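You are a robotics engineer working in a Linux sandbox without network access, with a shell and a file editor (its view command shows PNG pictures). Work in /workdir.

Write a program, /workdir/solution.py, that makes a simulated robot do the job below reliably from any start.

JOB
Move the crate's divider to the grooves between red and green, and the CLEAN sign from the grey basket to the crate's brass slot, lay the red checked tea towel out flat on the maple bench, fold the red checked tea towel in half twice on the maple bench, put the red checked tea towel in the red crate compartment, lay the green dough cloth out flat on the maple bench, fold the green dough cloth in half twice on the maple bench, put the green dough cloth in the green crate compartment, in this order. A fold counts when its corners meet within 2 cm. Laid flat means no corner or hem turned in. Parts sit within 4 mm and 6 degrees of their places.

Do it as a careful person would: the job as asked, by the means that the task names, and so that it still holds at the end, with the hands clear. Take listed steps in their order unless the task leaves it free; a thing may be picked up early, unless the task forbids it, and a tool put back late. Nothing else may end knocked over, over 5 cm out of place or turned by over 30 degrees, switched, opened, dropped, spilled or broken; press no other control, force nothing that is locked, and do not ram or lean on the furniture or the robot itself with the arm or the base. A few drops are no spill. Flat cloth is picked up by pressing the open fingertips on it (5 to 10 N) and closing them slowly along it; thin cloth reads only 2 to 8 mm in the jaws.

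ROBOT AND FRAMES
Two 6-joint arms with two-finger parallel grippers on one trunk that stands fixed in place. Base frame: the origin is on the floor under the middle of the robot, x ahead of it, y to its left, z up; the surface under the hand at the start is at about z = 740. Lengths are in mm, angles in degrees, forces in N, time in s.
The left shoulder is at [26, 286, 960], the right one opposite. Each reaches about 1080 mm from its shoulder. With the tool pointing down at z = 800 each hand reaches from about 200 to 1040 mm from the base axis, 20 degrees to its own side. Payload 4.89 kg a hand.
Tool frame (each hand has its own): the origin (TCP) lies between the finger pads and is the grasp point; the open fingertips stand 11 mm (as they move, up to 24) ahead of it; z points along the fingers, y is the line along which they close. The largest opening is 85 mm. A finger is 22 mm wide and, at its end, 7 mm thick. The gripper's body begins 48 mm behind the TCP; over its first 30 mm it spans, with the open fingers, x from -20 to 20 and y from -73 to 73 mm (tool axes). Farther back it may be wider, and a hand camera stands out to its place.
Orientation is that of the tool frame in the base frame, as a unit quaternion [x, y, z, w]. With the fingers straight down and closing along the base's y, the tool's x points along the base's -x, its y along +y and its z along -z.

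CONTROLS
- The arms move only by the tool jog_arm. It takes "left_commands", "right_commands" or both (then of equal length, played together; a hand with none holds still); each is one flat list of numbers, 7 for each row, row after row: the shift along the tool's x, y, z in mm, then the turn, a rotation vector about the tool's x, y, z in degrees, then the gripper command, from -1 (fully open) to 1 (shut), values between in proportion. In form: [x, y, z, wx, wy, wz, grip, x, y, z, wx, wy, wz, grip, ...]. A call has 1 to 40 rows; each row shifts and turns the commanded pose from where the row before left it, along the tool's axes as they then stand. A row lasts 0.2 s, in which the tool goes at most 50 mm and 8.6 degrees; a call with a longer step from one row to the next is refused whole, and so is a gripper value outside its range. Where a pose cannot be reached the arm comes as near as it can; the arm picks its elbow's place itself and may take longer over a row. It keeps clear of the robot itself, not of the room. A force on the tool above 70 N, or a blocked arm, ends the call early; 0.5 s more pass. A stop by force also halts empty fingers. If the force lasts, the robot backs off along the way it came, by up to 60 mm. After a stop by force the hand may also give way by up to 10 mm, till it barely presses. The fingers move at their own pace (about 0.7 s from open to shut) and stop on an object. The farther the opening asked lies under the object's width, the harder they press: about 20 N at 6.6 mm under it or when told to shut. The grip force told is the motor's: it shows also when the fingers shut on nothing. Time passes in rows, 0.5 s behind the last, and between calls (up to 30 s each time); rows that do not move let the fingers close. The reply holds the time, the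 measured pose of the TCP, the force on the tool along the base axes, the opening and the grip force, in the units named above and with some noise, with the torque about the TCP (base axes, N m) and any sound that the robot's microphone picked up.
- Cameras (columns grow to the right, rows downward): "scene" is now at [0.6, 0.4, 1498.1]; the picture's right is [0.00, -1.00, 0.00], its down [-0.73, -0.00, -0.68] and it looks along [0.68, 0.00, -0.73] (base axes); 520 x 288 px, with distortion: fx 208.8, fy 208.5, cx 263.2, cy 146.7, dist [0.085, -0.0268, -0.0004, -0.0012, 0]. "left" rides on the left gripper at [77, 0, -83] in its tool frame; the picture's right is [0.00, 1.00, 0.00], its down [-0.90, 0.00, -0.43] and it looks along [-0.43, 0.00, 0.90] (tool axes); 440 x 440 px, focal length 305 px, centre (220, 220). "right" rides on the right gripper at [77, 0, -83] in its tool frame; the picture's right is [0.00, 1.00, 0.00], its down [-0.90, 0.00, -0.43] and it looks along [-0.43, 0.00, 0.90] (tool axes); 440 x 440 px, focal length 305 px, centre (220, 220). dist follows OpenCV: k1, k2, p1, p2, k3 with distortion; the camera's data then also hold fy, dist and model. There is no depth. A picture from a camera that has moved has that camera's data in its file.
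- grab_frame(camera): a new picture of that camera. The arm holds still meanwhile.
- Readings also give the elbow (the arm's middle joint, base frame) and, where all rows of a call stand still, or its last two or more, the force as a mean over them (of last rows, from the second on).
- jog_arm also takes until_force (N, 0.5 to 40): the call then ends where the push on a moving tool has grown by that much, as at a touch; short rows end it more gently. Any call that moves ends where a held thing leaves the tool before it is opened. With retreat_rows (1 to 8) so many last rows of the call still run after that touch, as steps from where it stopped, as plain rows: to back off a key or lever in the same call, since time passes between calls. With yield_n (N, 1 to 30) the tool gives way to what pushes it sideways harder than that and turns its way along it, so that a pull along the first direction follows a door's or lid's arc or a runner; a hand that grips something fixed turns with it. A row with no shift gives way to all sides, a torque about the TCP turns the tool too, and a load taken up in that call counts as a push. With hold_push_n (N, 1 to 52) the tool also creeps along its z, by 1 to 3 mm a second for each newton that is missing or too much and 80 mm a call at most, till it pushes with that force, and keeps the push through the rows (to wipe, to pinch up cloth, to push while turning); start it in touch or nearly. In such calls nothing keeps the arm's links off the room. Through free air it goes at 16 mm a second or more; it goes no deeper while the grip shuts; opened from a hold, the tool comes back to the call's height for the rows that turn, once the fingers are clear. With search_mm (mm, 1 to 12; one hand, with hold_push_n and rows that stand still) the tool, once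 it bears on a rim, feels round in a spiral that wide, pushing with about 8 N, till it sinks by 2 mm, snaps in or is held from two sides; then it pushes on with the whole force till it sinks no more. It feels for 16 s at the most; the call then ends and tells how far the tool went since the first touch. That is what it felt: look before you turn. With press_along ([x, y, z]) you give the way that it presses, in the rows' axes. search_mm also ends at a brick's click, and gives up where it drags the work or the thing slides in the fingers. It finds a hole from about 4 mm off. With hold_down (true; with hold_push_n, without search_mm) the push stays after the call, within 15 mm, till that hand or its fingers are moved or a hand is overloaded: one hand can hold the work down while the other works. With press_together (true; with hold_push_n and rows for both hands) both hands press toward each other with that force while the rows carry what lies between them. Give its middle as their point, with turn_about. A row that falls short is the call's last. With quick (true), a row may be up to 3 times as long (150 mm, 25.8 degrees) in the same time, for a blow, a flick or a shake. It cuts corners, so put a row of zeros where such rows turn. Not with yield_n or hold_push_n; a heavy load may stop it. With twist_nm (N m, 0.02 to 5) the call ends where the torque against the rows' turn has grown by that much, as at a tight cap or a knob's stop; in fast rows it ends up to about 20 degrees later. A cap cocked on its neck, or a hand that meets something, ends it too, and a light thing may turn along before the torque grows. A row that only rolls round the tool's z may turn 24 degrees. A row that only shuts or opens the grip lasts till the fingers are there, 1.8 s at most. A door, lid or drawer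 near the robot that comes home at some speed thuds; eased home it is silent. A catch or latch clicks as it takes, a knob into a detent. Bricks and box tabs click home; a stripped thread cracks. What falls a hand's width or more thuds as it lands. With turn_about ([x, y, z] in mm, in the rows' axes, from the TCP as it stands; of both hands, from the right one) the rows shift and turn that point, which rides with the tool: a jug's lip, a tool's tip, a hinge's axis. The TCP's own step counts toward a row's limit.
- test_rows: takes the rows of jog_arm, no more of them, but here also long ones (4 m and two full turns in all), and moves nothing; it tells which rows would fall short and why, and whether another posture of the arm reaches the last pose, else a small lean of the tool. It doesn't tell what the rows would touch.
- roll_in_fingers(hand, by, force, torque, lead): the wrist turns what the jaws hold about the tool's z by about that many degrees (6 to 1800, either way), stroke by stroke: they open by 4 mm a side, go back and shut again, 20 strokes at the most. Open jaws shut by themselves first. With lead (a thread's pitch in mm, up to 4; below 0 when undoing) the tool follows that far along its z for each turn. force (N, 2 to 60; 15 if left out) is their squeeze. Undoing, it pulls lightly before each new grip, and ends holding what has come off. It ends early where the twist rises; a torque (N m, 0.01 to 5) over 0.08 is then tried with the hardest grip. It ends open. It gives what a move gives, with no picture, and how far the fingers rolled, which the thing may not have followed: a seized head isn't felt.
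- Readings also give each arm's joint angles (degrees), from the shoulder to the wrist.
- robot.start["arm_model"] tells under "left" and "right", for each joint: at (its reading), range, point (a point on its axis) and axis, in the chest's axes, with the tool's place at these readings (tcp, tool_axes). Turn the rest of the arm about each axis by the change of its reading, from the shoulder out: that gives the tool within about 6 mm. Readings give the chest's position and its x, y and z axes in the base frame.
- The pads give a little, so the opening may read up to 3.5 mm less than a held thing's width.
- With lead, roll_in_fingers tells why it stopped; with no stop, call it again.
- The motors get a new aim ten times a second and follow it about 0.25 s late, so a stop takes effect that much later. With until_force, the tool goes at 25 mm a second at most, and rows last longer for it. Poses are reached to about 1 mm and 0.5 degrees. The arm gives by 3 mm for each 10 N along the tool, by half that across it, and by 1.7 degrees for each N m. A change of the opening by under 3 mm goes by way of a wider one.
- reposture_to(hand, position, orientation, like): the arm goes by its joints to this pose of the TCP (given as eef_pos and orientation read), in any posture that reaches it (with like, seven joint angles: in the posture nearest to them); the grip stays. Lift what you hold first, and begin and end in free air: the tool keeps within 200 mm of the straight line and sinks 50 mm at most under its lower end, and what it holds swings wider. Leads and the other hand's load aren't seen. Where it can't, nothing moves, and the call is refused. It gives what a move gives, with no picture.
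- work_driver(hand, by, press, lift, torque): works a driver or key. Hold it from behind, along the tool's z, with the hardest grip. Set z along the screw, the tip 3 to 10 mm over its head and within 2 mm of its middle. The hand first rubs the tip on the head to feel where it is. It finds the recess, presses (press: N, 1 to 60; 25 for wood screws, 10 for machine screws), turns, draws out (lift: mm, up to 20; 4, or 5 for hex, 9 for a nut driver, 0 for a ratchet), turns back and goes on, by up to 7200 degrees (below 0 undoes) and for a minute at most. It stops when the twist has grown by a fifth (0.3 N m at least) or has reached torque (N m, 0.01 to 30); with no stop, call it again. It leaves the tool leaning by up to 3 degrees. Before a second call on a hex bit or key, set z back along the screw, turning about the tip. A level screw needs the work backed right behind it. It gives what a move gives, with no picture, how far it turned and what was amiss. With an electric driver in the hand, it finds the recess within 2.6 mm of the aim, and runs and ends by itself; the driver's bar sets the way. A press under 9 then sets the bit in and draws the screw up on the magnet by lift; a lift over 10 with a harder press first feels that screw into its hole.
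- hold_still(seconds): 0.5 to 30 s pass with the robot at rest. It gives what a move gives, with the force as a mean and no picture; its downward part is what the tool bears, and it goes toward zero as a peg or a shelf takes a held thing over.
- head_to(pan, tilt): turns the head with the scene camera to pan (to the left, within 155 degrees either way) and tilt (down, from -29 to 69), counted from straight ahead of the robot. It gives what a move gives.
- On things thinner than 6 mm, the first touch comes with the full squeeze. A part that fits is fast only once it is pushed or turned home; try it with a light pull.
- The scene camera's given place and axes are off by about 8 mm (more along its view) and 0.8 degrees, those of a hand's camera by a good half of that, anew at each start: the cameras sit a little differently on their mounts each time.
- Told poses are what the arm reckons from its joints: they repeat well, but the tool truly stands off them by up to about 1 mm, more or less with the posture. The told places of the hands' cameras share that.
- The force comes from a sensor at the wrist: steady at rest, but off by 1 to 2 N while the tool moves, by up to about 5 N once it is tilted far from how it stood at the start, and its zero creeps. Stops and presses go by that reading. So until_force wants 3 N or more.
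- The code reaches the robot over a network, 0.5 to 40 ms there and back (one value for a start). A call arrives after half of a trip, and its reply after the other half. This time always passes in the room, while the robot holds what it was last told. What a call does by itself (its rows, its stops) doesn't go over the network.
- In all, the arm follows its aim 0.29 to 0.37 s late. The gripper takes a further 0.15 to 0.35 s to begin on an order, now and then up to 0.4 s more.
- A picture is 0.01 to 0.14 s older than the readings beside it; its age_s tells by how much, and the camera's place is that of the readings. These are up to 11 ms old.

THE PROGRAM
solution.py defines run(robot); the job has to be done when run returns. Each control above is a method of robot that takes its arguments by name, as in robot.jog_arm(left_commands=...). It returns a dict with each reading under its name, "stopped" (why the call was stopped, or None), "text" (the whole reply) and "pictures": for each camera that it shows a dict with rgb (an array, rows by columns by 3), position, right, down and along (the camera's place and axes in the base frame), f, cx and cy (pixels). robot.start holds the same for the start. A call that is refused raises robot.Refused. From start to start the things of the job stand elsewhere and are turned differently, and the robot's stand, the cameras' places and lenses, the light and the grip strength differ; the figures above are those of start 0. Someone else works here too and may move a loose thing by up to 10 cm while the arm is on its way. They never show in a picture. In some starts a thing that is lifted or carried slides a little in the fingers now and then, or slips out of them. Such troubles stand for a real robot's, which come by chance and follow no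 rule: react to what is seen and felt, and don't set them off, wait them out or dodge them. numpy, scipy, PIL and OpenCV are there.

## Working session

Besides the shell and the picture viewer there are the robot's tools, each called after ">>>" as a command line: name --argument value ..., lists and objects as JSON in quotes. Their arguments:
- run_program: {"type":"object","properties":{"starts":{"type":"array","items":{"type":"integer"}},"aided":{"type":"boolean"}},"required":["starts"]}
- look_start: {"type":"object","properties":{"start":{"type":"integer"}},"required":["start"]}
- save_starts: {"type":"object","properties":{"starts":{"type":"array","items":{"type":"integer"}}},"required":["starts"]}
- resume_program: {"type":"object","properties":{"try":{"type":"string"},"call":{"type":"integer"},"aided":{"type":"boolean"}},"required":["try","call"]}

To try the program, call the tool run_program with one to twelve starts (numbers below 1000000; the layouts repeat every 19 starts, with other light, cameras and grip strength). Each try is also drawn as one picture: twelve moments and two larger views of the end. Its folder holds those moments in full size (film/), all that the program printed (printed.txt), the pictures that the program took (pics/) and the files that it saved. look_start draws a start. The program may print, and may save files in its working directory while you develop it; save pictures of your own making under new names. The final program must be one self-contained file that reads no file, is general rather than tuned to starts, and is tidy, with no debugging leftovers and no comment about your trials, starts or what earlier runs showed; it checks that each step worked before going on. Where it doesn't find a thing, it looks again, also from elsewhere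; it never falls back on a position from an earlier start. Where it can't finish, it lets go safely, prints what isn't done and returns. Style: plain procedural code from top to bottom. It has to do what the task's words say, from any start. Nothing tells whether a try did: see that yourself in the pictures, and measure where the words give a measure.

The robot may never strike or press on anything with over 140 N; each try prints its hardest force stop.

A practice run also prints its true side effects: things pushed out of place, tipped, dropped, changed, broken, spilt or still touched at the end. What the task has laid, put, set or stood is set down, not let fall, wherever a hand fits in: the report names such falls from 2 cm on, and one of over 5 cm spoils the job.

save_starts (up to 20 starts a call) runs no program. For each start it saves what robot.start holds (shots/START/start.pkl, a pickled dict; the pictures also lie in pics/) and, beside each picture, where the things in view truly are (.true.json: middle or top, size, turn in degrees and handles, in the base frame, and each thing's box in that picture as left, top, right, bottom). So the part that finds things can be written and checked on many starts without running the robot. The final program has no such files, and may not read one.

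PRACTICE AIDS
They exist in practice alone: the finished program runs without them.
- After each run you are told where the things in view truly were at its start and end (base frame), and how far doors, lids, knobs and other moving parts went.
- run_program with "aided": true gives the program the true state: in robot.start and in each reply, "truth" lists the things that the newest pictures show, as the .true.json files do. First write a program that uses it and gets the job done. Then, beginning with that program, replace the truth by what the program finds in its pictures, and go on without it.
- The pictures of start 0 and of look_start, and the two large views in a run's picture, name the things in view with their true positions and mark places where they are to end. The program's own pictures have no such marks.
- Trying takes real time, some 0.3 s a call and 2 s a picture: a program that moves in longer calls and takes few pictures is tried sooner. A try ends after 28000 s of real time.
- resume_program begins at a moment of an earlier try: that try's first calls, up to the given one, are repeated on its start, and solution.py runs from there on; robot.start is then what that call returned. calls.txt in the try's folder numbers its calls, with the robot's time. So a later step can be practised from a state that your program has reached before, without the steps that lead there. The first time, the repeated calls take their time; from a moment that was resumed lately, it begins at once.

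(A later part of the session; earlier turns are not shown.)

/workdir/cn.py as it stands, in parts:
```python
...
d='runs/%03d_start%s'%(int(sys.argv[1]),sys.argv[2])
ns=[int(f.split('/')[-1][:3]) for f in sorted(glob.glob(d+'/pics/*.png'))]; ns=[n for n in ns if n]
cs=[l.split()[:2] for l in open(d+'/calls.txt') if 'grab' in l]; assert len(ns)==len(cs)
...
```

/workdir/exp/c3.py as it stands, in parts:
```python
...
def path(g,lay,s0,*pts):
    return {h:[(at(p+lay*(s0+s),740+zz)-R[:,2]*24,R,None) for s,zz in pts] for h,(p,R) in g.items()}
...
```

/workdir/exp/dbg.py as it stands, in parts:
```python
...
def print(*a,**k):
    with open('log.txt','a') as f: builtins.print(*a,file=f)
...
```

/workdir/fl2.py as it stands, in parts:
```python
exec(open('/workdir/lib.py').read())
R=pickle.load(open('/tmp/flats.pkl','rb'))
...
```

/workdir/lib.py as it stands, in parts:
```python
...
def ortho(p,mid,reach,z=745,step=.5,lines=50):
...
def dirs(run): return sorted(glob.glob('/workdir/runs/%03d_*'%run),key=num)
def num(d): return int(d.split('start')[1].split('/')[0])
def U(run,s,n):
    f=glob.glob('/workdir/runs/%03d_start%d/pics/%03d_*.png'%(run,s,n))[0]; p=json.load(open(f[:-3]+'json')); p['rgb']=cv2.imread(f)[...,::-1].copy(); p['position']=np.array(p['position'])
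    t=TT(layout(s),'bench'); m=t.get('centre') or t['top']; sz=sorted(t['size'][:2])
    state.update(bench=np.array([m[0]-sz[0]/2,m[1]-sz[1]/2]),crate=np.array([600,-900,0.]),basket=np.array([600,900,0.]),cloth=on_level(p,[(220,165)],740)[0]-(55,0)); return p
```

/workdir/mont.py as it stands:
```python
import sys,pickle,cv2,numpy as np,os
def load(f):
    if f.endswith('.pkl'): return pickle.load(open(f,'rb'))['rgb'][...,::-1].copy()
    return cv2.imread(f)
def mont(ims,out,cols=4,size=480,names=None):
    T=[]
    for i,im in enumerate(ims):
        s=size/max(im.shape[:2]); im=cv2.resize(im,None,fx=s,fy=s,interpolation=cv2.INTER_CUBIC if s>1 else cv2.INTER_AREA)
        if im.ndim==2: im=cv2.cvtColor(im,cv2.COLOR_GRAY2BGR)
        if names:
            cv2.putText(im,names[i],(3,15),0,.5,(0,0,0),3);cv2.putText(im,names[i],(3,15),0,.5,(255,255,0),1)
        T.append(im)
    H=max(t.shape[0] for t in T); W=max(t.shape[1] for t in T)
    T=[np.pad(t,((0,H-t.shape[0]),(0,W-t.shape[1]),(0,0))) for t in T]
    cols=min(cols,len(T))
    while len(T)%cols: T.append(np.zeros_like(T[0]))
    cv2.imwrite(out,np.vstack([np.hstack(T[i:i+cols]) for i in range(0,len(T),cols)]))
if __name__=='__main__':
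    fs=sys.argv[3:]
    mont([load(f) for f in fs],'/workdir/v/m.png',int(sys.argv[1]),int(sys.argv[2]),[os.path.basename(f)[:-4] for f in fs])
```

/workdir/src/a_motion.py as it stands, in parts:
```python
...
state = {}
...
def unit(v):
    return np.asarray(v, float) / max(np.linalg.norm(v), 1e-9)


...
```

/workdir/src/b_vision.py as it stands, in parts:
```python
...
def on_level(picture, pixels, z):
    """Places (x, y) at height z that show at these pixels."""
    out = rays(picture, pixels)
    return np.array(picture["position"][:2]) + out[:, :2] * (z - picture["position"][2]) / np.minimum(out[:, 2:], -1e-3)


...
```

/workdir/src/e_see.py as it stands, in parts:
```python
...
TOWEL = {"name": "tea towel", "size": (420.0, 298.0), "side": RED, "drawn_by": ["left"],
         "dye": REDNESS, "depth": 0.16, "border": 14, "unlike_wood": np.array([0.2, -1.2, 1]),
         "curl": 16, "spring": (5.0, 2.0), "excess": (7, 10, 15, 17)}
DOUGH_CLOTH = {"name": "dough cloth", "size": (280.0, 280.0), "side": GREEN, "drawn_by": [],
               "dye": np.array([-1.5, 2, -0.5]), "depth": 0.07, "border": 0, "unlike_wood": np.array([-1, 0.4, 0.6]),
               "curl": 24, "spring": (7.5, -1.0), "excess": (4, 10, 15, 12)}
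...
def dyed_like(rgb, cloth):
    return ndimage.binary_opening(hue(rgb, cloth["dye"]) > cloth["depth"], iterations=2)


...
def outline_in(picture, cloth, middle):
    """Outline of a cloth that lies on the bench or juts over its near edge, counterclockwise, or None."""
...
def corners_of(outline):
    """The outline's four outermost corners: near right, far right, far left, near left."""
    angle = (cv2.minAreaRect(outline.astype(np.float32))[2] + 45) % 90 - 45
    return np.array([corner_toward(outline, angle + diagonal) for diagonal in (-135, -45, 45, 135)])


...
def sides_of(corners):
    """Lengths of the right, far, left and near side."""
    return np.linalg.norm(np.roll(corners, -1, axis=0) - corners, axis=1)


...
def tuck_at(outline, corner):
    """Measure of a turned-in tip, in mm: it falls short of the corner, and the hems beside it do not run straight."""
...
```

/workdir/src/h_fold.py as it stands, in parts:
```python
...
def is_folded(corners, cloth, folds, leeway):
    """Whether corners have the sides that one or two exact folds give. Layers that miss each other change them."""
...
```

View /workdir/v/m2.png

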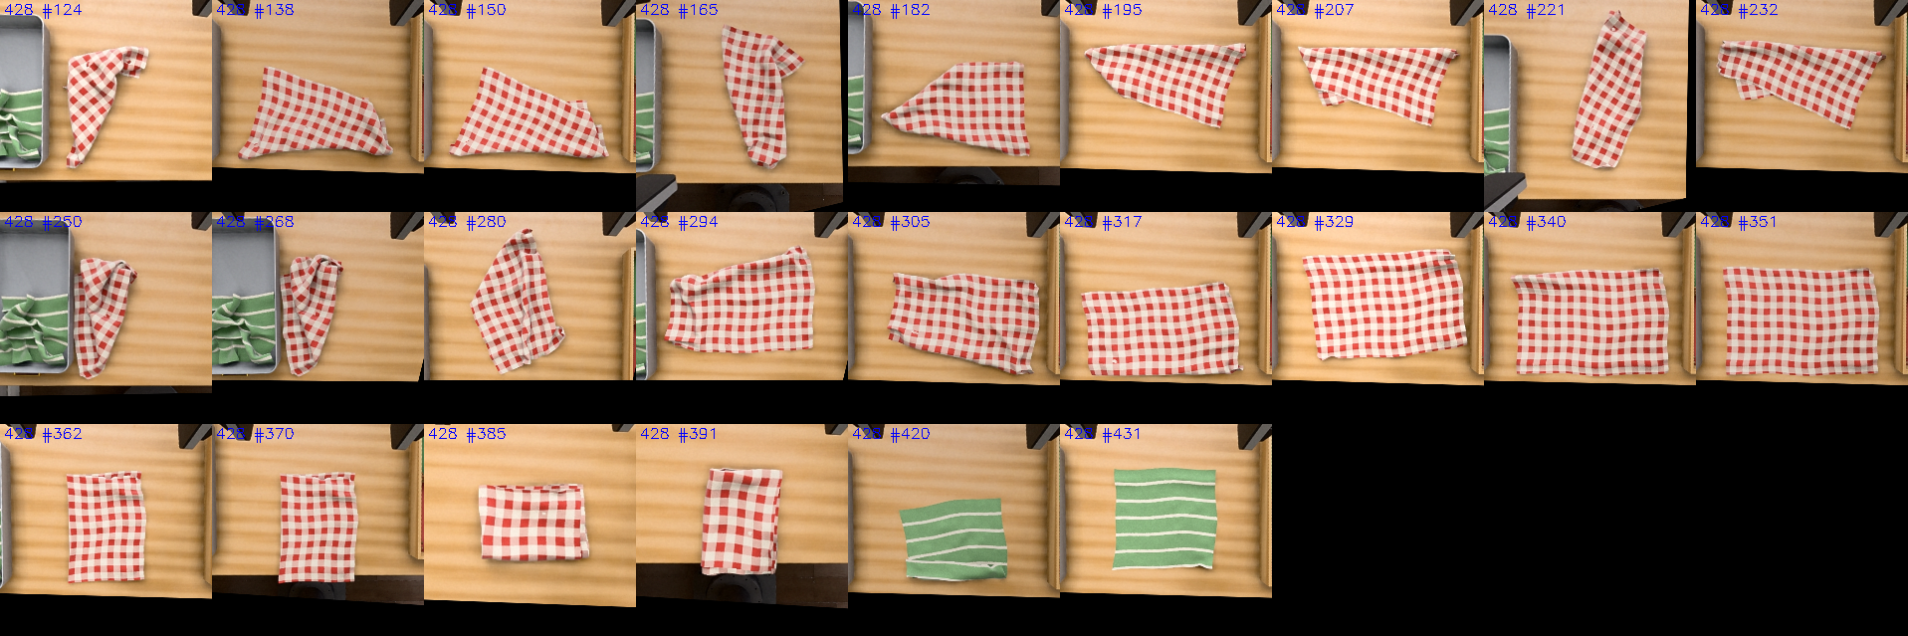

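View /workdir/v/m.png

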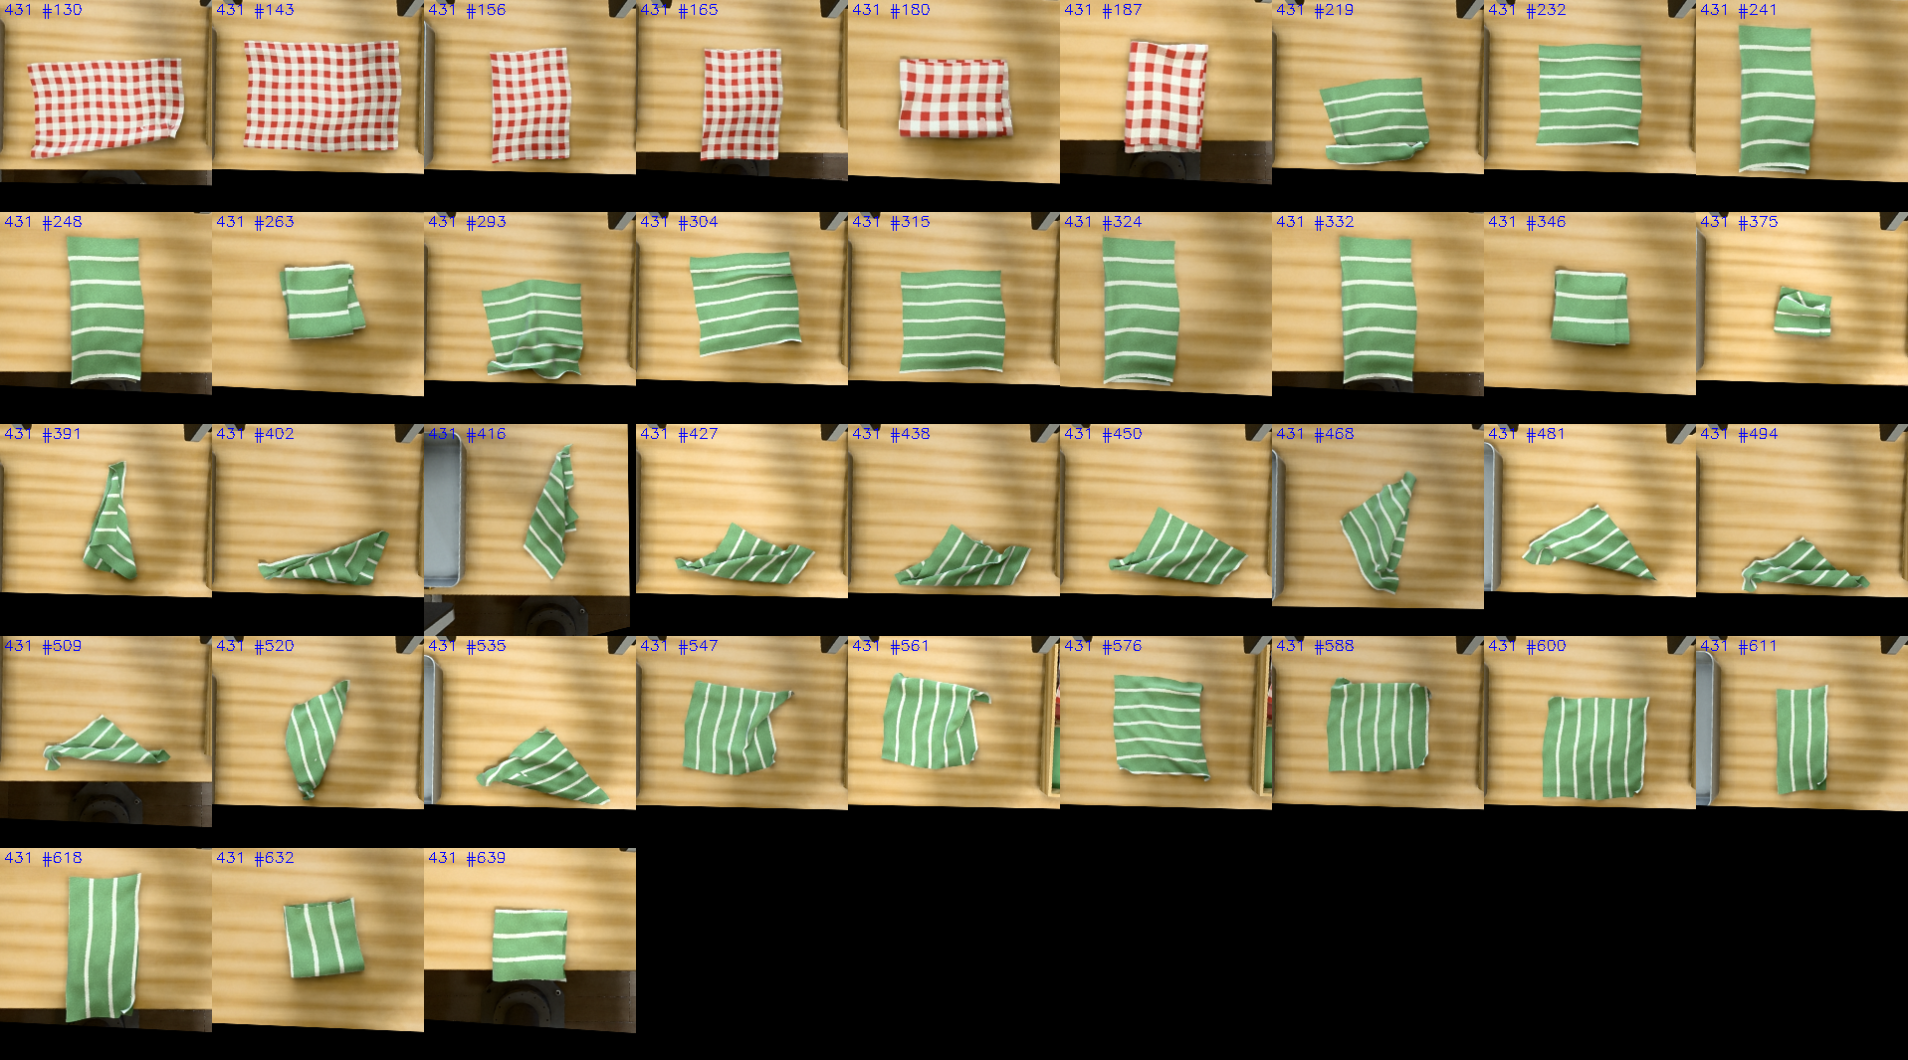

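```bash
cd /workdir && cat > /tmp/t.py <<'E'
exec(open('/workdir/lib.py').read())
for run in (73,80,81):
  for d in dirs(run):
    s=num(d); fs=[os.path.basename(f) for f in sorted(glob.glob(d+'/pics/*.png'))]; out=[]
    for a,b,c in zip(fs,fs[1:],fs[2:]):
        if 'right' in a and 'left' in b and int(b[:3])==int(a[:3])+1>100:
            p=U(run,s,int(c[:3]))
            for cl in (TOWEL,DOUGH_CLOTH):
                if dyed_like(p['rgb'][80:190,170:270],cl).mean()<.1: continue
                q=corners_of(outline_in(p,cl,state['cloth'])); out.append('%s#%s %s%s'%(cl['name'][0],c[:3],np.round(sides_of(q)-np.array(cl['size'][::-1]*2)/2).astype(int).tolist(),'' if is_folded(q,cl,2,0) else ' REJ'))
    print(s,*out)
ims=[]
for run,s,n in ((80,416,259),(81,431,263),(81,431,346),(81,431,632)):
    p=U(run,s,n); q=corners_of(outline_in(p,DOUGH_CLOTH,state['cloth'])); im,_=ortho(p,q.mean(0),95,746,.4,0); cv2.putText(im,'%d #%d'%(s,n),(3,14),0,.5,(255,0,0),1); cv2.line(im,(5,30),(55,30),(255,0,0),2); ims.append(im)
for run,s,n,cl,i in ((81,431,600,DOUGH_CLOTH,0),(81,428,351,TOWEL,1)):
    p=U(run,s,n); o=outline_in(p,cl,state['cloth']); q=corners_of(o); im,_=ortho(p,q[i]+25*unit(q.mean(0)-q[i]),60,746,.25,0); cv2.putText(im,'%d #%d %.1f'%(s,n,tuck_at(o,q[i])),(3,14),0,.5,(255,0,0),1); ims.append(im)
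ims+=[cv2.imread(sorted(glob.glob('runs/081_start431/film/*'))[-1])]
mont(ims,'/workdir/v/m.png',4,470)
E
python3 /tmp/t.py
```

```text
395 t#168 [-4, -1, 0, 11] d#250 [-3, -2, -6, 6]
396 t#163 [-3, -3, 0, 5] d#245 [-4, -3, -6, 2]
397 t#271 [-9, -1, -5, 3] d#350 [1, -2, -2, 5]
398 t#163 [-3, -2, 0, 7] d#264 [-2, -5, -8, 3]
399 t#251 [-4, 0, 0, 8] d#330 [-2, 1, -3, 6]
400 t#181 [-2, 3, 3, 9] d#262 [0, 1, -6, 3]
401 t#207 [4, 1, 0, 10] d#313 [-2, 1, -7, 6]
403 t#169 [-6, 6, -5, 6] d#251 [1, 3, -2, 9]
404 t#213 [1, 5, -2, 8] d#295 [3, 3, 3, 7]
406 t#181 [1, 4, 0, 9] d#265 [3, 3, -5, 9]
408 t#167 [0, 2, 0, 12] d#251 [-2, 3, -4, 7]
409 t#170 [-1, 2, 0, 8] d#252 [-4, 2, -10, 11]
410 t#171 [-2, -3, -2, 6] d#254 [-7, -3, -6, 3]
411 t#206 [-1, 0, 1, 11] d#288 [-2, 0, -3, 6]
412 t#170 [-2, -4, -3, 2] d#262 [-3, -2, -8, 4]
413 t#176 [-3, 1, 1, 10] d#258 [-4, -2, -5, 6]
414 t#173 [1, 2, 4, 11] d#265 [-2, 0, -3, 7]
415 t#169 [-4, -3, 0, 6] d#251 [-1, -3, -5, 3]
416 t#176 [-3, 1, 1, 12] d#259 [-4, 0, -2, 13] REJ d#371 [-2, 4, -3, 3]
417 t#176 [-2, 2, 1, 9] d#269 [-3, 1, -1, 7]
418 t#207 [0, 0, 2, 13] d#290 [0, -2, -8, 4]
419 t#212 [-3, 4, -6, 8] d#293 [-2, 3, 3, 7]
420 t#172 [-6, 3, 0, 14] d#308 [6, 6, -4, 5] REJ
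421 t#175 [-3, 3, 6, 11] d#258 [-3, 3, -4, 9]
422 t#173 [-5, 3, 1, 11] d#256 [1, 4, -6, 6]
423 t#171 [-2, -1, 1, 12] d#265 [-2, -2, -6, 4]
424 t#187 [0, 0, -5, 3] d#276 [-2, -2, -6, 6]
425 t#173 [-2, 1, 0, 10] d#255 [-3, 0, -7, 4]
426 t#172 [-3, 2, 3, 14] d#257 [-4, 1, -3, 7]
427 t#214 [-3, 2, 0, 3] d#293 [0, 3, -6, 7]
428 t#385 [-1, -1, -3, 5] d#461 [0, 2, -4, 6]
429 t#198 [0, 3, 3, 11] d#281 [3, 1, -4, 9]
430 t#181 [-2, -1, -2, 8] d#265 [-2, 1, -3, 5]
431 t#180 [3, 5, 6, 17] d#263 [-9, 8, -3, 15] REJ d#346 [0, 4, -3, 17] REJ d#632 [6, 1, 5, 7] REJ
432 t#188 [-1, 3, 1, 11] d#271 [1, 1, -2, 7]
433 t#180 [-1, 0, 1, 14] d#262 [-3, 0, -9, 6]
```

View /workdir/v/m.png

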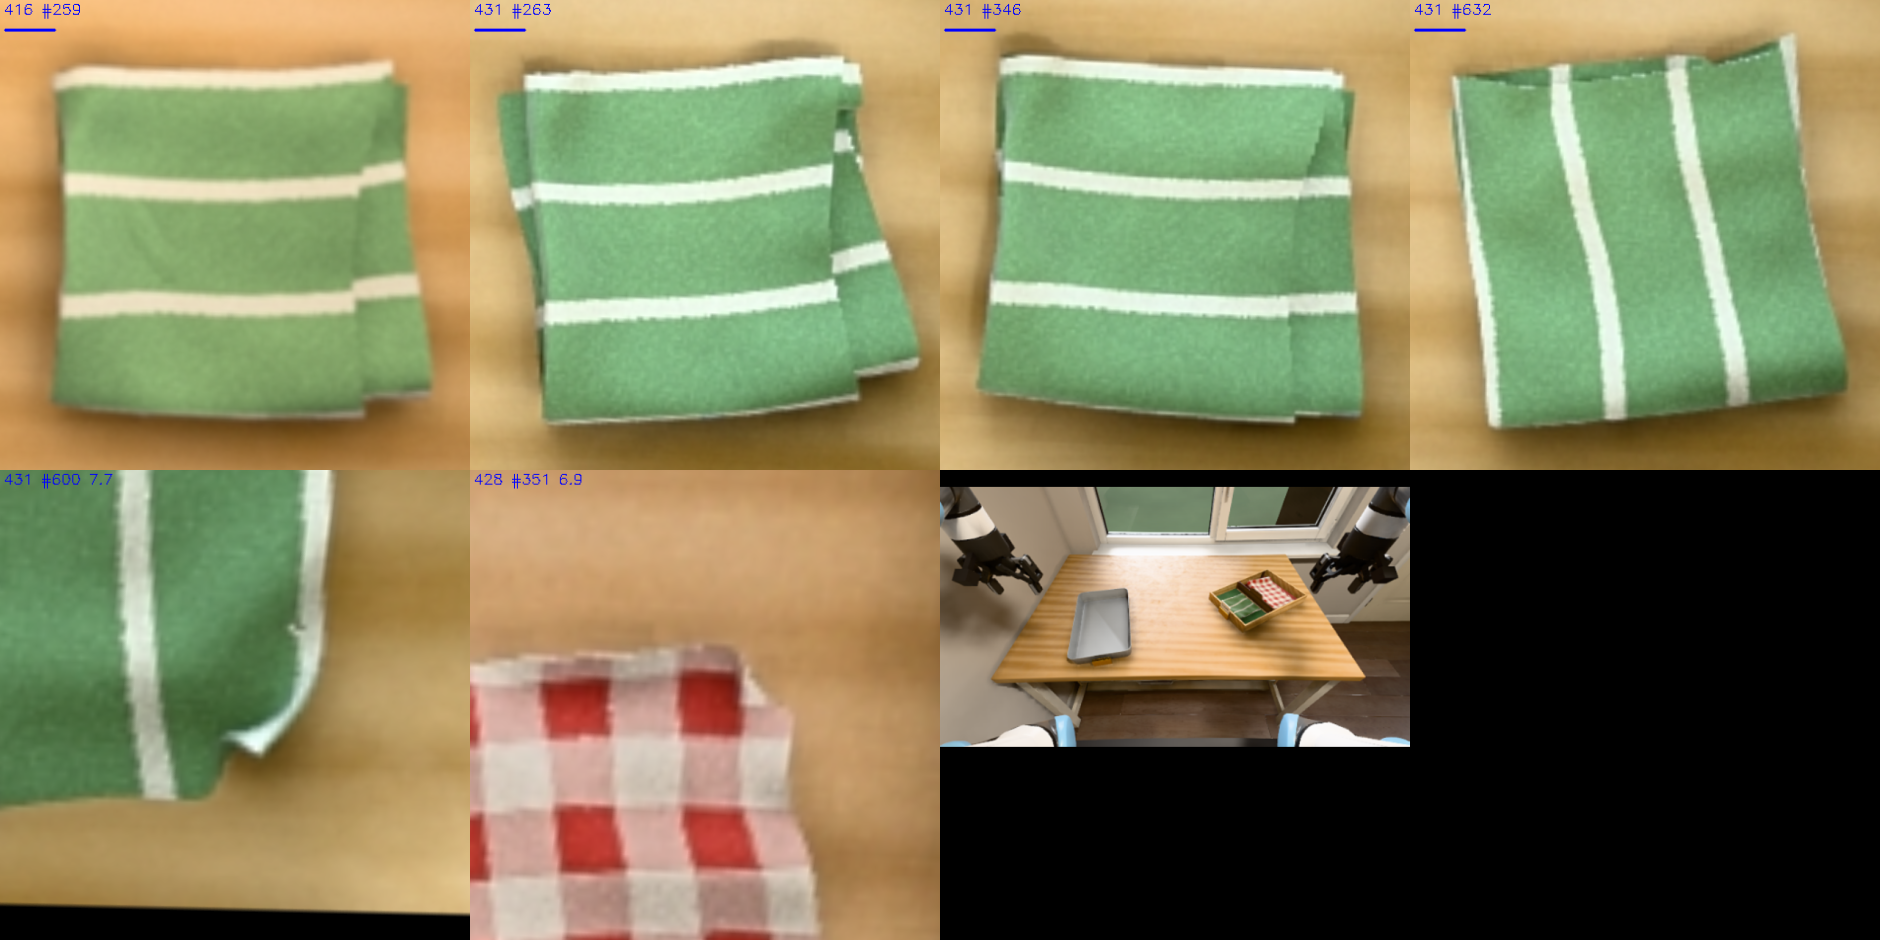

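```bash
cd /workdir && cmp solution.py old/solution_080.py && echo same && grep -n "print(\|open(\|truth" solution.py
```

```text
same
1706:        print(f"Stopped, since {trouble}. Not done: {', '.join(name for name, _ in steps)}.")
```

>>> run_program --starts '[434,435,436,437,438,439,440,441]'

```text
start 434: the program ran to its end; ended at 655 s after 275 calls; force stops 0; side effects: none; picture: runs/082_start434/film.png
truly, at the start (base frame, mm): linen crate middle [502.0, -292.0, 765.0], turned -90.0 degrees; crate divider middle [670.0, -292.0, 779.0], turned -90.0 degrees; clean sign middle [331.0, 221.0, 781.0], turned -84.0 degrees; red checked tea towel middle [610.0, 250.0, 759.0], its own corners [[698.0, 368.0, 746.0], [503.0, 350.0, 768.0], [551.0, 135.0, 747.0], [708.0, 152.0, 749.0]], 32% lying open; maple bench top [710.0, -10.0, 740.0], turned 90.0 degrees; red crate compartment top [601.0, -292.0, 746.0], turned -90.0 degrees; green dough cloth middle [439.0, 233.0, 758.0], its own corners [[508.0, 323.0, 767.0], [336.0, 318.0, 753.0], [358.0, 125.0, 745.0], [542.0, 147.0, 745.0]], 47% lying open; green crate compartment top [403.0, -292.0, 746.0], turned -90.0 degrees; grey wash basket middle [523.0, 241.0, 767.0], turned -84.0 degrees
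truly, at the end (base frame, mm): linen crate middle [503.0, -293.0, 765.0], turned -90.0 degrees; crate divider middle [496.0, -293.0, 779.0], turned -90.0 degrees; clean sign middle [308.0, -292.0, 781.0], turned -90.0 degrees; red checked tea towel middle [608.0, -294.0, 751.0], its own corners [[672.0, -399.0, 747.0], [664.0, -393.0, 762.0], [667.0, -400.0, 750.0], [670.0, -401.0, 749.0]], 26% lying open; maple bench top [710.0, -10.0, 740.0], turned 90.0 degrees; red crate compartment top [602.0, -293.0, 746.0], turned -90.0 degrees; green dough cloth middle [410.0, -294.0, 750.0], its own corners [[479.0, -364.0, 747.0], [475.0, -359.0, 749.0], [468.0, -361.0, 757.0], [477.0, -355.0, 747.0]], 27% lying open; green crate compartment top [404.0, -292.0, 746.0], turned -90.0 degrees; grey wash basket middle [524.0, 240.0, 767.0], turned -85.0 degrees

start 435: the program ran to its end; ended at 651 s after 270 calls; force stops 0; side effects: none; picture: runs/082_start435/film.png
truly, at the start (base frame, mm): linen crate middle [724.0, -281.0, 765.0], turned 57.0 degrees; crate divider middle [583.0, -190.0, 779.0], turned 57.0 degrees; clean sign middle [426.0, 359.0, 781.0], turned -93.0 degrees; red checked tea towel middle [707.0, 343.0, 759.0], its own corners [[812.0, 446.0, 746.0], [617.0, 459.0, 768.0], [630.0, 239.0, 747.0], [788.0, 232.0, 749.0]], 32% lying open; maple bench top [810.0, 90.0, 740.0], turned 90.0 degrees; red crate compartment top [641.0, -227.0, 746.0], turned 57.0 degrees; green dough cloth middle [535.0, 354.0, 758.0], its own corners [[617.0, 432.0, 766.0], [447.0, 454.0, 753.0], [438.0, 260.0, 745.0], [623.0, 253.0, 745.0]], 46% lying open; green crate compartment top [808.0, -335.0, 746.0], turned 57.0 degrees; grey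 wash basket middle [619.0, 348.0, 767.0], turned -93.0 degrees
truly, at the end (base frame, mm): linen crate middle [724.0, -283.0, 765.0], turned 57.0 degrees; crate divider middle [730.0, -286.0, 779.0], turned 57.0 degrees; clean sign middle [888.0, -388.0, 781.0], turned 57.0 degrees; red checked tea towel middle [652.0, -234.0, 751.0], its own corners [[649.0, -354.0, 747.0], [651.0, -350.0, 754.0], [648.0, -359.0, 752.0], [651.0, -357.0, 749.0]], 28% lying open; maple bench top [810.0, 90.0, 740.0], turned 90.0 degrees; red crate compartment top [641.0, -230.0, 746.0], turned 57.0 degrees; green dough cloth middle [809.0, -339.0, 752.0], its own corners [[818.0, -430.0, 752.0], [819.0, -430.0, 747.0], [819.0, -435.0, 749.0], [820.0, -428.0, 750.0]], 28% lying open; green crate compartment top [807.0, -337.0, 746.0], turned 57.0 degrees; grey wash basket middle [617.0, 348.0, 767.0], turned -92.0 degrees

start 436: the program ran to its end; ended at 601 s after 261 calls; force stops 0; side effects: none; picture: runs/082_start436/film.png
truly, at the start (base frame, mm): linen crate middle [765.0, -360.0, 765.0], turned -51.0 degrees; crate divider middle [896.0, -255.0, 779.0], turned -51.0 degrees; clean sign middle [489.0, 286.0, 781.0], turned -88.0 degrees; red checked tea towel middle [770.0, 296.0, 759.0], its own corners [[865.0, 408.0, 746.0], [669.0, 403.0, 768.0], [703.0, 185.0, 747.0], [861.0, 192.0, 749.0]], 32% lying open; maple bench top [860.0, 40.0, 740.0], turned 90.0 degrees; red crate compartment top [842.0, -298.0, 746.0], turned -51.0 degrees; green dough cloth middle [598.0, 291.0, 758.0], its own corners [[672.0, 376.0, 766.0], [500.0, 382.0, 753.0], [509.0, 189.0, 745.0], [694.0, 198.0, 745.0]], 46% lying open; green crate compartment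 top [687.0, -422.0, 746.0], turned -51.0 degrees; grey wash basket middle [681.0, 293.0, 767.0], turned -88.0 degrees
truly, at the end (base frame, mm): linen crate middle [764.0, -355.0, 765.0], turned -47.0 degrees; crate divider middle [760.0, -361.0, 779.0], turned -47.0 degrees; clean sign middle [621.0, -488.0, 781.0], turned -47.0 degrees; red checked tea towel middle [839.0, -288.0, 751.0], its own corners [[958.0, -316.0, 747.0], [952.0, -320.0, 756.0], [957.0, -323.0, 755.0], [960.0, -317.0, 750.0]], 27% lying open; maple bench top [860.0, 40.0, 740.0], turned 90.0 degrees; red crate compartment top [836.0, -288.0, 746.0], turned -47.0 degrees; green dough cloth middle [701.0, -419.0, 751.0], its own corners [[788.0, -428.0, 755.0], [795.0, -426.0, 747.0], [798.0, -428.0, 749.0], [786.0, -423.0, 750.0]], 29% lying open; green crate compartment top [692.0, -423.0, 746.0], turned -47.0 degrees

start 437: the program ran to its end; ended at 613 s after 257 calls; force stops 0; side effects: none; picture: runs/082_start437/film.png
truly, at the start (base frame, mm): linen crate middle [734.0, -473.0, 765.0], turned 109.0 degrees; crate divider middle [576.0, -529.0, 779.0], turned 109.0 degrees; clean sign middle [436.0, 290.0, 781.0], turned -86.0 degrees; red checked tea towel middle [717.0, 308.0, 759.0], its own corners [[808.0, 423.0, 746.0], [613.0, 412.0, 768.0], [653.0, 195.0, 747.0], [811.0, 207.0, 749.0]], 32% lying open; maple bench top [810.0, -10.0, 740.0], turned 90.0 degrees; red crate compartment top [641.0, -506.0, 746.0], turned 109.0 degrees; green dough cloth middle [545.0, 298.0, 758.0], its own corners [[617.0, 385.0, 767.0], [445.0, 386.0, 753.0], [459.0, 193.0, 745.0], [645.0, 208.0, 745.0]], 45% lying open; green crate compartment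 top [828.0, -440.0, 746.0], turned 109.0 degrees; grey wash basket middle [629.0, 302.0, 767.0], turned -86.0 degrees
truly, at the end (base frame, mm): linen crate middle [730.0, -472.0, 765.0], turned 108.0 degrees; crate divider middle [736.0, -469.0, 779.0], turned 108.0 degrees; clean sign middle [915.0, -412.0, 781.0], turned 108.0 degrees; red checked tea towel middle [651.0, -497.0, 751.0], its own corners [[742.0, -577.0, 747.0], [737.0, -576.0, 753.0], [742.0, -582.0, 749.0], [743.0, -580.0, 749.0]], 27% lying open; maple bench top [810.0, -10.0, 740.0], turned 90.0 degrees; red crate compartment top [636.0, -502.0, 746.0], turned 108.0 degrees; green dough cloth middle [826.0, -441.0, 752.0], its own corners [[899.0, -490.0, 756.0], [909.0, -488.0, 747.0], [910.0, -492.0, 749.0], [903.0, -483.0, 750.0]], 28% lying open; green crate compartment top [825.0, -441.0, 746.0], turned 108.0 degrees; grey wash basket middle [630.0, 302.0, 767.0], turned -87.0 degrees

start 438: the program ran to its end; ended at 607 s after 258 calls; force stops 0; side effects: none; picture: runs/082_start438/film.png
truly, at the start (base frame, mm): linen crate middle [664.0, -253.0, 765.0], turned -59.0 degrees; crate divider middle [808.0, -167.0, 779.0], turned -59.0 degrees; clean sign middle [430.0, 476.0, 781.0], turned -89.0 degrees; red checked tea towel middle [711.0, 479.0, 759.0], its own corners [[809.0, 588.0, 746.0], [613.0, 589.0, 768.0], [641.0, 370.0, 747.0], [799.0, 373.0, 749.0]], 32% lying open; maple bench top [810.0, 190.0, 740.0], turned 90.0 degrees; red crate compartment top [749.0, -203.0, 746.0], turned -59.0 degrees; green dough cloth middle [539.0, 478.0, 758.0], its own corners [[616.0, 561.0, 767.0], [444.0, 572.0, 753.0], [448.0, 378.0, 745.0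], [633.0, 383.0, 745.0]], 47% lying open; green crate compartment top [578.0, -304.0, 746.0], turned -59.0 degrees; grey wash basket middle [623.0, 478.0, 767.0], turned -89.0 degrees
truly, at the end (base frame, mm): linen crate middle [661.0, -254.0, 765.0], turned -60.0 degrees; crate divider middle [656.0, -258.0, 779.0], turned -60.0 degrees; clean sign middle [492.0, -352.0, 781.0], turned -60.0 degrees; red checked tea towel middle [749.0, -200.0, 751.0], its own corners [[856.0, -258.0, 747.0], [848.0, -260.0, 756.0], [854.0, -263.0, 757.0], [856.0, -264.0, 750.0]], 27% lying open; maple bench top [810.0, 190.0, 740.0], turned 90.0 degrees; red crate compartment top [747.0, -204.0, 746.0], turned -60.0 degrees; green dough cloth middle [581.0, -298.0, 752.0], its own corners [[667.0, -321.0, 752.0], [661.0, -328.0, 747.0], [673.0, -331.0, 749.0], [670.0, -331.0, 750.0]], 30% lying open; green crate compartment top [575.0, -304.0, 746.0], turned -60.0 degrees; grey wash basket middle [623.0, 476.0, 767.0], turned -90.0 degrees

start 439: the program ran to its end; ended at 1132 s after 436 calls; force stops 0; side effects: none; picture: runs/082_start439/film.png
truly, at the start (base frame, mm): linen crate middle [693.0, -387.0, 765.0], turned -163.0 degrees; crate divider middle [741.0, -548.0, 779.0], turned -163.0 degrees; clean sign middle [432.0, 245.0, 781.0], turned -87.0 degrees; red checked tea towel middle [713.0, 261.0, 759.0], its own corners [[805.0, 376.0, 746.0], [610.0, 366.0, 768.0], [649.0, 149.0, 747.0], [806.0, 160.0, 749.0]], 32% lying open; maple bench top [810.0, -10.0, 740.0], turned 90.0 degrees; red crate compartment top [721.0, -481.0, 746.0], turned -163.0 degrees; green dough cloth middle [541.0, 252.0, 758.0], its own corners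 [[613.0, 339.0, 767.0], [441.0, 341.0, 753.0], [455.0, 148.0, 745.0], [640.0, 162.0, 745.0]], 46% lying open; green crate compartment top [665.0, -292.0, 746.0], turned -163.0 degrees; grey wash basket middle [625.0, 256.0, 767.0], turned -87.0 degrees
truly, at the end (base frame, mm): linen crate middle [700.0, -378.0, 765.0], turned -166.0 degrees; crate divider middle [697.0, -372.0, 779.0], turned -166.0 degrees; clean sign middle [651.0, -189.0, 781.0], turned -166.0 degrees; red checked tea towel middle [728.0, -481.0, 751.0], its own corners [[639.0, -566.0, 747.0], [646.0, -560.0, 753.0], [637.0, -566.0, 750.0], [636.0, -564.0, 749.0]], 27% lying open; maple bench top [810.0, -10.0, 740.0], turned 90.0 degrees; red crate compartment top [724.0, -473.0, 746.0], turned -166.0 degrees; green dough cloth middle [675.0, -289.0, 751.0], its own corners [[628.0, -376.0, 747.0], [645.0, -368.0, 747.0], [628.0, -362.0, 755.0], [619.0, -365.0, 756.0]], 27% lying open; green crate compartment top [675.0, -282.0, 746.0], turned -166.0 degrees; grey wash basket middle [626.0, 254.0, 767.0], turned -86.0 degrees

start 440: the program ran to its end; ended at 617 s after 257 calls; force stops 0; side effects: none; picture: runs/082_start440/film.png
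truly, at the start (base frame, mm): linen crate middle [657.0, -360.0, 765.0], turned 56.0 degrees; crate divider middle [518.0, -267.0, 779.0], turned 56.0 degrees; clean sign middle [387.0, 401.0, 781.0], turned -102.0 degrees; red checked tea towel middle [662.0, 343.0, 759.0], its own corners [[781.0, 429.0, 746.0], [590.0, 471.0, 767.0], [571.0, 252.0, 747.0], [726.0, 221.0, 749.0]], 33% lying open; maple bench top [760.0, 40.0, 740.0], turned 90.0 degrees; red crate compartment top [575.0, -305.0, 746.0], turned 56.0 degrees; green dough cloth middle [494.0, 380.0, 758.0], its own corners [[586.0, 445.0, 767.0], [421.0, 492.0, 753.0], [383.0, 301.0, 745.0], [566.0, 266.0, 745.0]], 46% lying open; green crate compartment top [740.0, -415.0, 746.0], turned 56.0 degrees; grey wash basket middle [576.0, 361.0, 767.0], turned -102.0 degrees
truly, at the end (base frame, mm): linen crate middle [685.0, -380.0, 765.0], turned 56.0 degrees; crate divider middle [692.0, -383.0, 779.0], turned 56.0 degrees; clean sign middle [847.0, -490.0, 781.0], turned 56.0 degrees; red checked tea towel middle [613.0, -333.0, 751.0], its own corners [[602.0, -456.0, 747.0], [602.0, -446.0, 761.0], [601.0, -455.0, 751.0], [602.0, -458.0, 749.0]], 27% lying open; maple bench top [760.0, 40.0, 740.0], turned 90.0 degrees; red crate compartment top [604.0, -325.0, 746.0], turned 56.0 degrees; green dough cloth middle [768.0, -435.0, 752.0], its own corners [[770.0, -523.0, 762.0], [776.0, -527.0, 747.0], [773.0, -533.0, 749.0], [771.0, -523.0, 752.0]], 29% lying open; green crate compartment top [768.0, -436.0, 746.0], turned 56.0 degrees; grey wash basket middle [571.0, 360.0, 767.0], turned -101.0 degrees

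start 441: the program ran to its end; ended at 589 s after 254 calls; force stops 0; side effects: none; picture: runs/082_start441/film.png
truly, at the start (base frame, mm): linen crate middle [749.0, -103.0, 765.0], turned -85.0 degrees; crate divider middle [916.0, -89.0, 779.0], turned -85.0 degrees; clean sign middle [426.0, 514.0, 781.0], turned -92.0 degrees; red checked tea towel middle [707.0, 504.0, 759.0], its own corners [[809.0, 609.0, 746.0], [614.0, 618.0, 768.0], [632.0, 398.0, 747.0], [790.0, 394.0, 749.0]], 32% lying open; maple bench top [810.0, 190.0, 740.0], turned 90.0 degrees; red crate compartment top [847.0, -94.0, 746.0], turned -85.0 degrees; green dough cloth middle [535.0, 511.0, 758.0], its own corners [[614.0, 590.0, 767.0], [444.0, 609.0, 753.0], [439.0, 415.0, 745.0], [625.0, 412.0, 745.0]], 46% lying open; green crate compartment top [650.0, -111.0, 746.0], turned -85.0 degrees; grey wash basket middle [618.0, 507.0, 767.0], turned -92.0 degrees
truly, at the end (base frame, mm): linen crate middle [748.0, -104.0, 765.0], turned -86.0 degrees; crate divider middle [742.0, -106.0, 779.0], turned -86.0 degrees; clean sign middle [554.0, -119.0, 781.0], turned -86.0 degrees; red checked tea towel middle [852.0, -93.0, 751.0], its own corners [[926.0, -192.0, 747.0], [918.0, -190.0, 755.0], [920.0, -194.0, 751.0], [925.0, -195.0, 750.0]], 26% lying open; maple bench top [810.0, 190.0, 740.0], turned 90.0 degrees; red crate compartment top [847.0, -96.0, 746.0], turned -86.0 degrees; green dough cloth middle [659.0, -109.0, 753.0], its own corners [[725.0, -175.0, 754.0], [726.0, -166.0, 747.0], [729.0, -172.0, 749.0], [726.0, -169.0, 753.0]], 27% lying open; green crate compartment top [649.0, -112.0, 746.0], turned -86.0 degrees; grey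 wash basket middle [618.0, 507.0, 767.0], turned -92.0 degrees
```

```bash
cd /workdir && cmp solution.py old/solution_080.py && echo same && python3 -m py_compile solution.py && wc solution.py && for d in runs/082_*; do echo "== $d"; cat $d/printed.txt; done; ls runs | tail -35
```

```text
same
 1707 10641 82084 solution.py
== runs/082_start434
== runs/082_start435
== runs/082_start436
== runs/082_start437
== runs/082_start438
== runs/082_start439
== runs/082_start440
== runs/082_start441
077_start401
078_start397
079_start397
080_start410
080_start411
080_start412
080_start413
080_start414
080_start415
080_start416
080_start417
080_start418
080_start419
080_start420
080_start421
081_start422
081_start423
081_start424
081_start425
081_start426
081_start427
081_start428
081_start429
081_start430
081_start431
081_start432
081_start433
082_start434
082_start435
082_start436
082_start437
082_start438
082_start439
082_start440
082_start441
```

```bash
cd /workdir && cat fl.py; echo ------; cat rp.py; echo ------; cat uv.py; ls runs/082_*439* | head -20
```

```text
exec(open('/workdir/lib.py').read())
from multiprocessing import Pool
cv2.setNumThreads(1)
def one(d):
    run,s=int(d.split('/')[-1][:3]),num(d); out=[]
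    fs=sorted(glob.glob(d+'/pics/*_right.json')); fs=[f for f in fs if 'true' not in f]
    js=[json.load(open(f)) for f in fs]
    dist=[(j['position'][2]-740)/-j['along'][2] for j in js]
    for i in range(len(fs)-1):
        if dist[i]>470 and abs(dist[i+1]-415)<22 and -250<js[i]['position'][1]<200:
            n=int(os.path.basename(fs[i])[:3])
            try: p=U(run,s,n)
            except Exception as e: continue
            for cl in (TOWEL,DOUGH_CLOTH):
                if dyed_like(p['rgb'][40:230,120:320],cl).mean()<.12: continue
                o=outline_in(p,cl,state['cloth']+(55,0))
                if o is not None and lies_flat(o,cl,7): out.append(dict(run=run,s=s,n=n,k=cl['name'][0],o=o,p=p))
    return out
if __name__=='__main__':
    ds=[d for r in range(54,74) if r not in (58,64,70,71,72) for d in dirs(r)]
    with Pool(2) as pl: R=sum(pl.map(one,ds),[])
    pickle.dump(R,open('/tmp/flats.pkl','wb')); print(len(ds),len(R),sum(r['k']=='t' for r in R))
------
# rp.py RUN cols size start,from,to ... : raw pictures of an unaided run
import sys,glob,cv2,numpy as np
from mont import mont
run,cols,size=map(int,sys.argv[1:4]); ims=[]
for spec in sys.argv[4:]:
    s,a,b=map(int,spec.split(','))
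    for f in sorted(glob.glob('runs/%03d_start%d/pics/*.png'%(run,s))):
        n=f.split('/')[-1]
        if a<=int(n[:3])<=b: im=(255*(cv2.imread(f)/255.)**.8).astype(np.uint8); cv2.putText(im,'%d %s'%(s,n[:5]),(3,20),0,.7,(255,0,0),2); ims.append(im)
mont(ims,'/workdir/v/m.png',cols,size)
------
# uv.py RUN start from to cols size : cloth views of an unaided run (last of each see), seen from above
exec(open('/workdir/lib.py').read())
run=int(sys.argv[1]); cols,size=int(sys.argv[2]),int(sys.argv[3]); ims=[]
for spec in sys.argv[4:]:
  s,a,b=(list(map(int,spec.split(',')))+[0,999])[:3]
  fs=sorted(glob.glob('runs/%03d_start%d/pics/*_right.png'%(run,s))); N=lambda f:int(f.split('/')[-1][:3])
  ps=[dict(json.load(open(f[:-3]+'json')),n=N(f),file=f) for f in fs]
  for p in ps: p['position']=np.array(p['position']); p['m']=on_level(p,[(220,165)],740)[0]
  ps=[p for p in ps if p['n']>60 and abs(p['m'][1])<230 and p['position'][2]>1080]
  for p,q in zip(ps,ps[1:]+[None]):
    if (q and q['n']-p['n']<=3) or not a<=p['n']<=b: continue
    p['rgb']=cv2.imread(p['file'])[...,::-1].copy(); r=290 if p['position'][2]>1190 else 210
    im,_=ortho(p,p['m']-(55,0),r,744,2*r/size,0); cv2.putText(im,'%d #%d'%(s,p['n']),(3,14),0,.5,(255,0,0),1); ims.append(im)
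mont(ims,'/workdir/v/m.png',cols,size)
calls.txt
film
film.png
pics
printed.txt
solution.py
```

```bash
cd /workdir && timeout 100 python3 uv.py 82 9 212 439,0,999 && cp v/m.png v/a439.png && cat > /tmp/fl2.py <<'E'
import os; os.chdir('/workdir')
src=open('/workdir/fl.py').read().split("if __name__")[0]
exec(src)
ds=[d for r in (81,82) for d in dirs(r) if num(d)>=432]
with Pool(2) as pl: R=sum(pl.map(one,ds),[])
last={}
for r in R: last[(r['s'],r['k'])]=r
ims=[]
for k in sorted(last):
    r=last[k]; p=r['p']; m=on_level(p,[(220,165)],740)[0]
    im,_=ortho(p,m-(55,0),270,744,540/380,0); cv2.putText(im,'%d #%d'%(r['s'],r['n']),(3,14),0,.5,(255,0,0),1); ims.append(im)
print(sorted(last))
mont(ims,'/workdir/v/flats_last.png',5,380)
E
PYTHONPATH=/workdir timeout 200 python3 /tmp/fl2.py
```

```text
Traceback (most recent call last):
  File "/tmp/fl2.py", line 3, in <module>
    exec(src)
    ~~~~^^^^^
  File "<string>", line 1, in <module>
  File "<string>", line 2, in <module>
  File "/workdir/src/a_motion.py", line 4, in <module>
    import cv2
ModuleNotFoundError: No module named 'cv2'
```

View /workdir/v/a439.png

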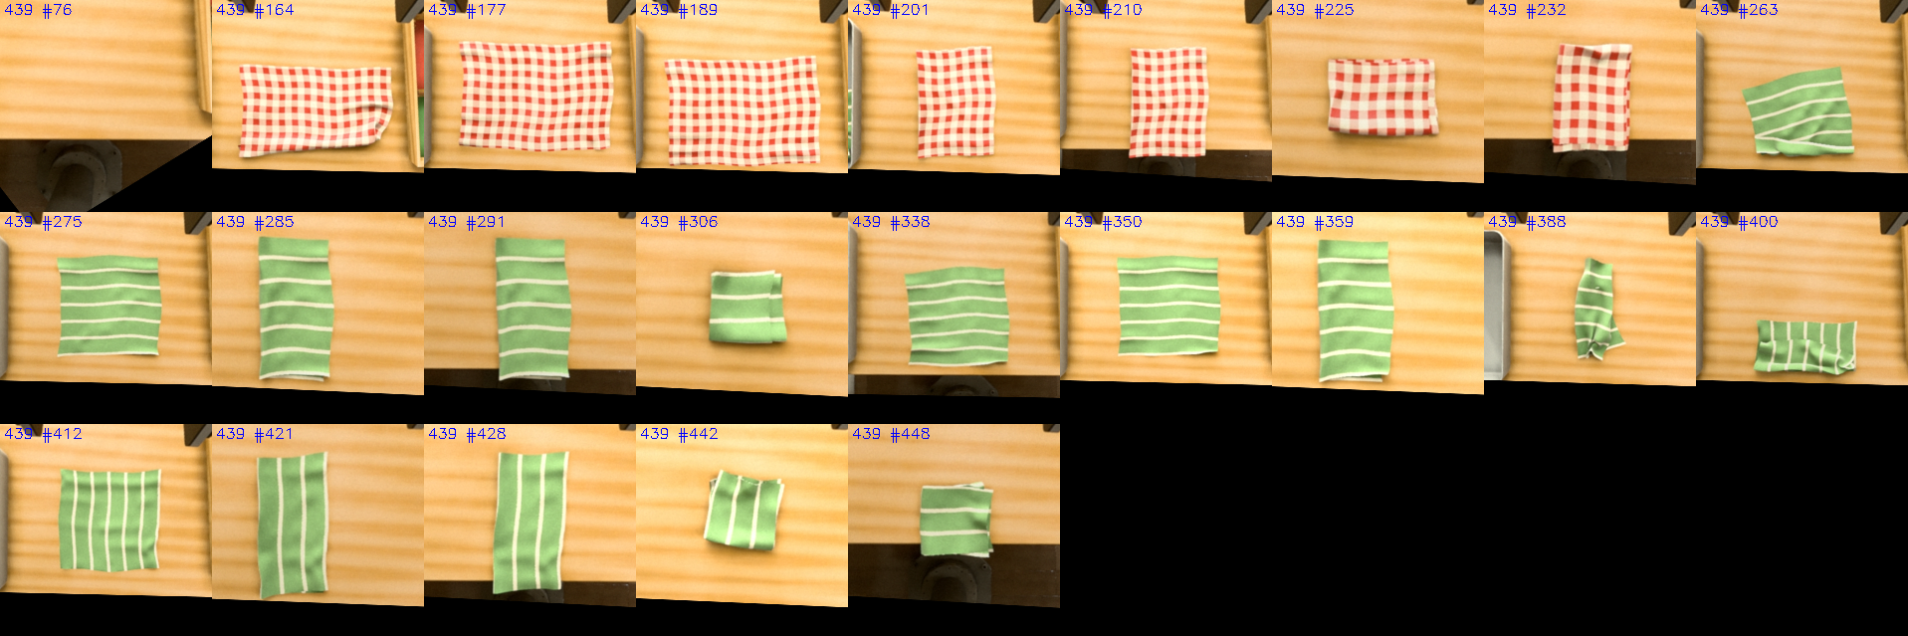

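View /workdir/v/flats_last.png

```text
The path /workdir/v/flats_last.png does not exist. Please provide a valid path.
```

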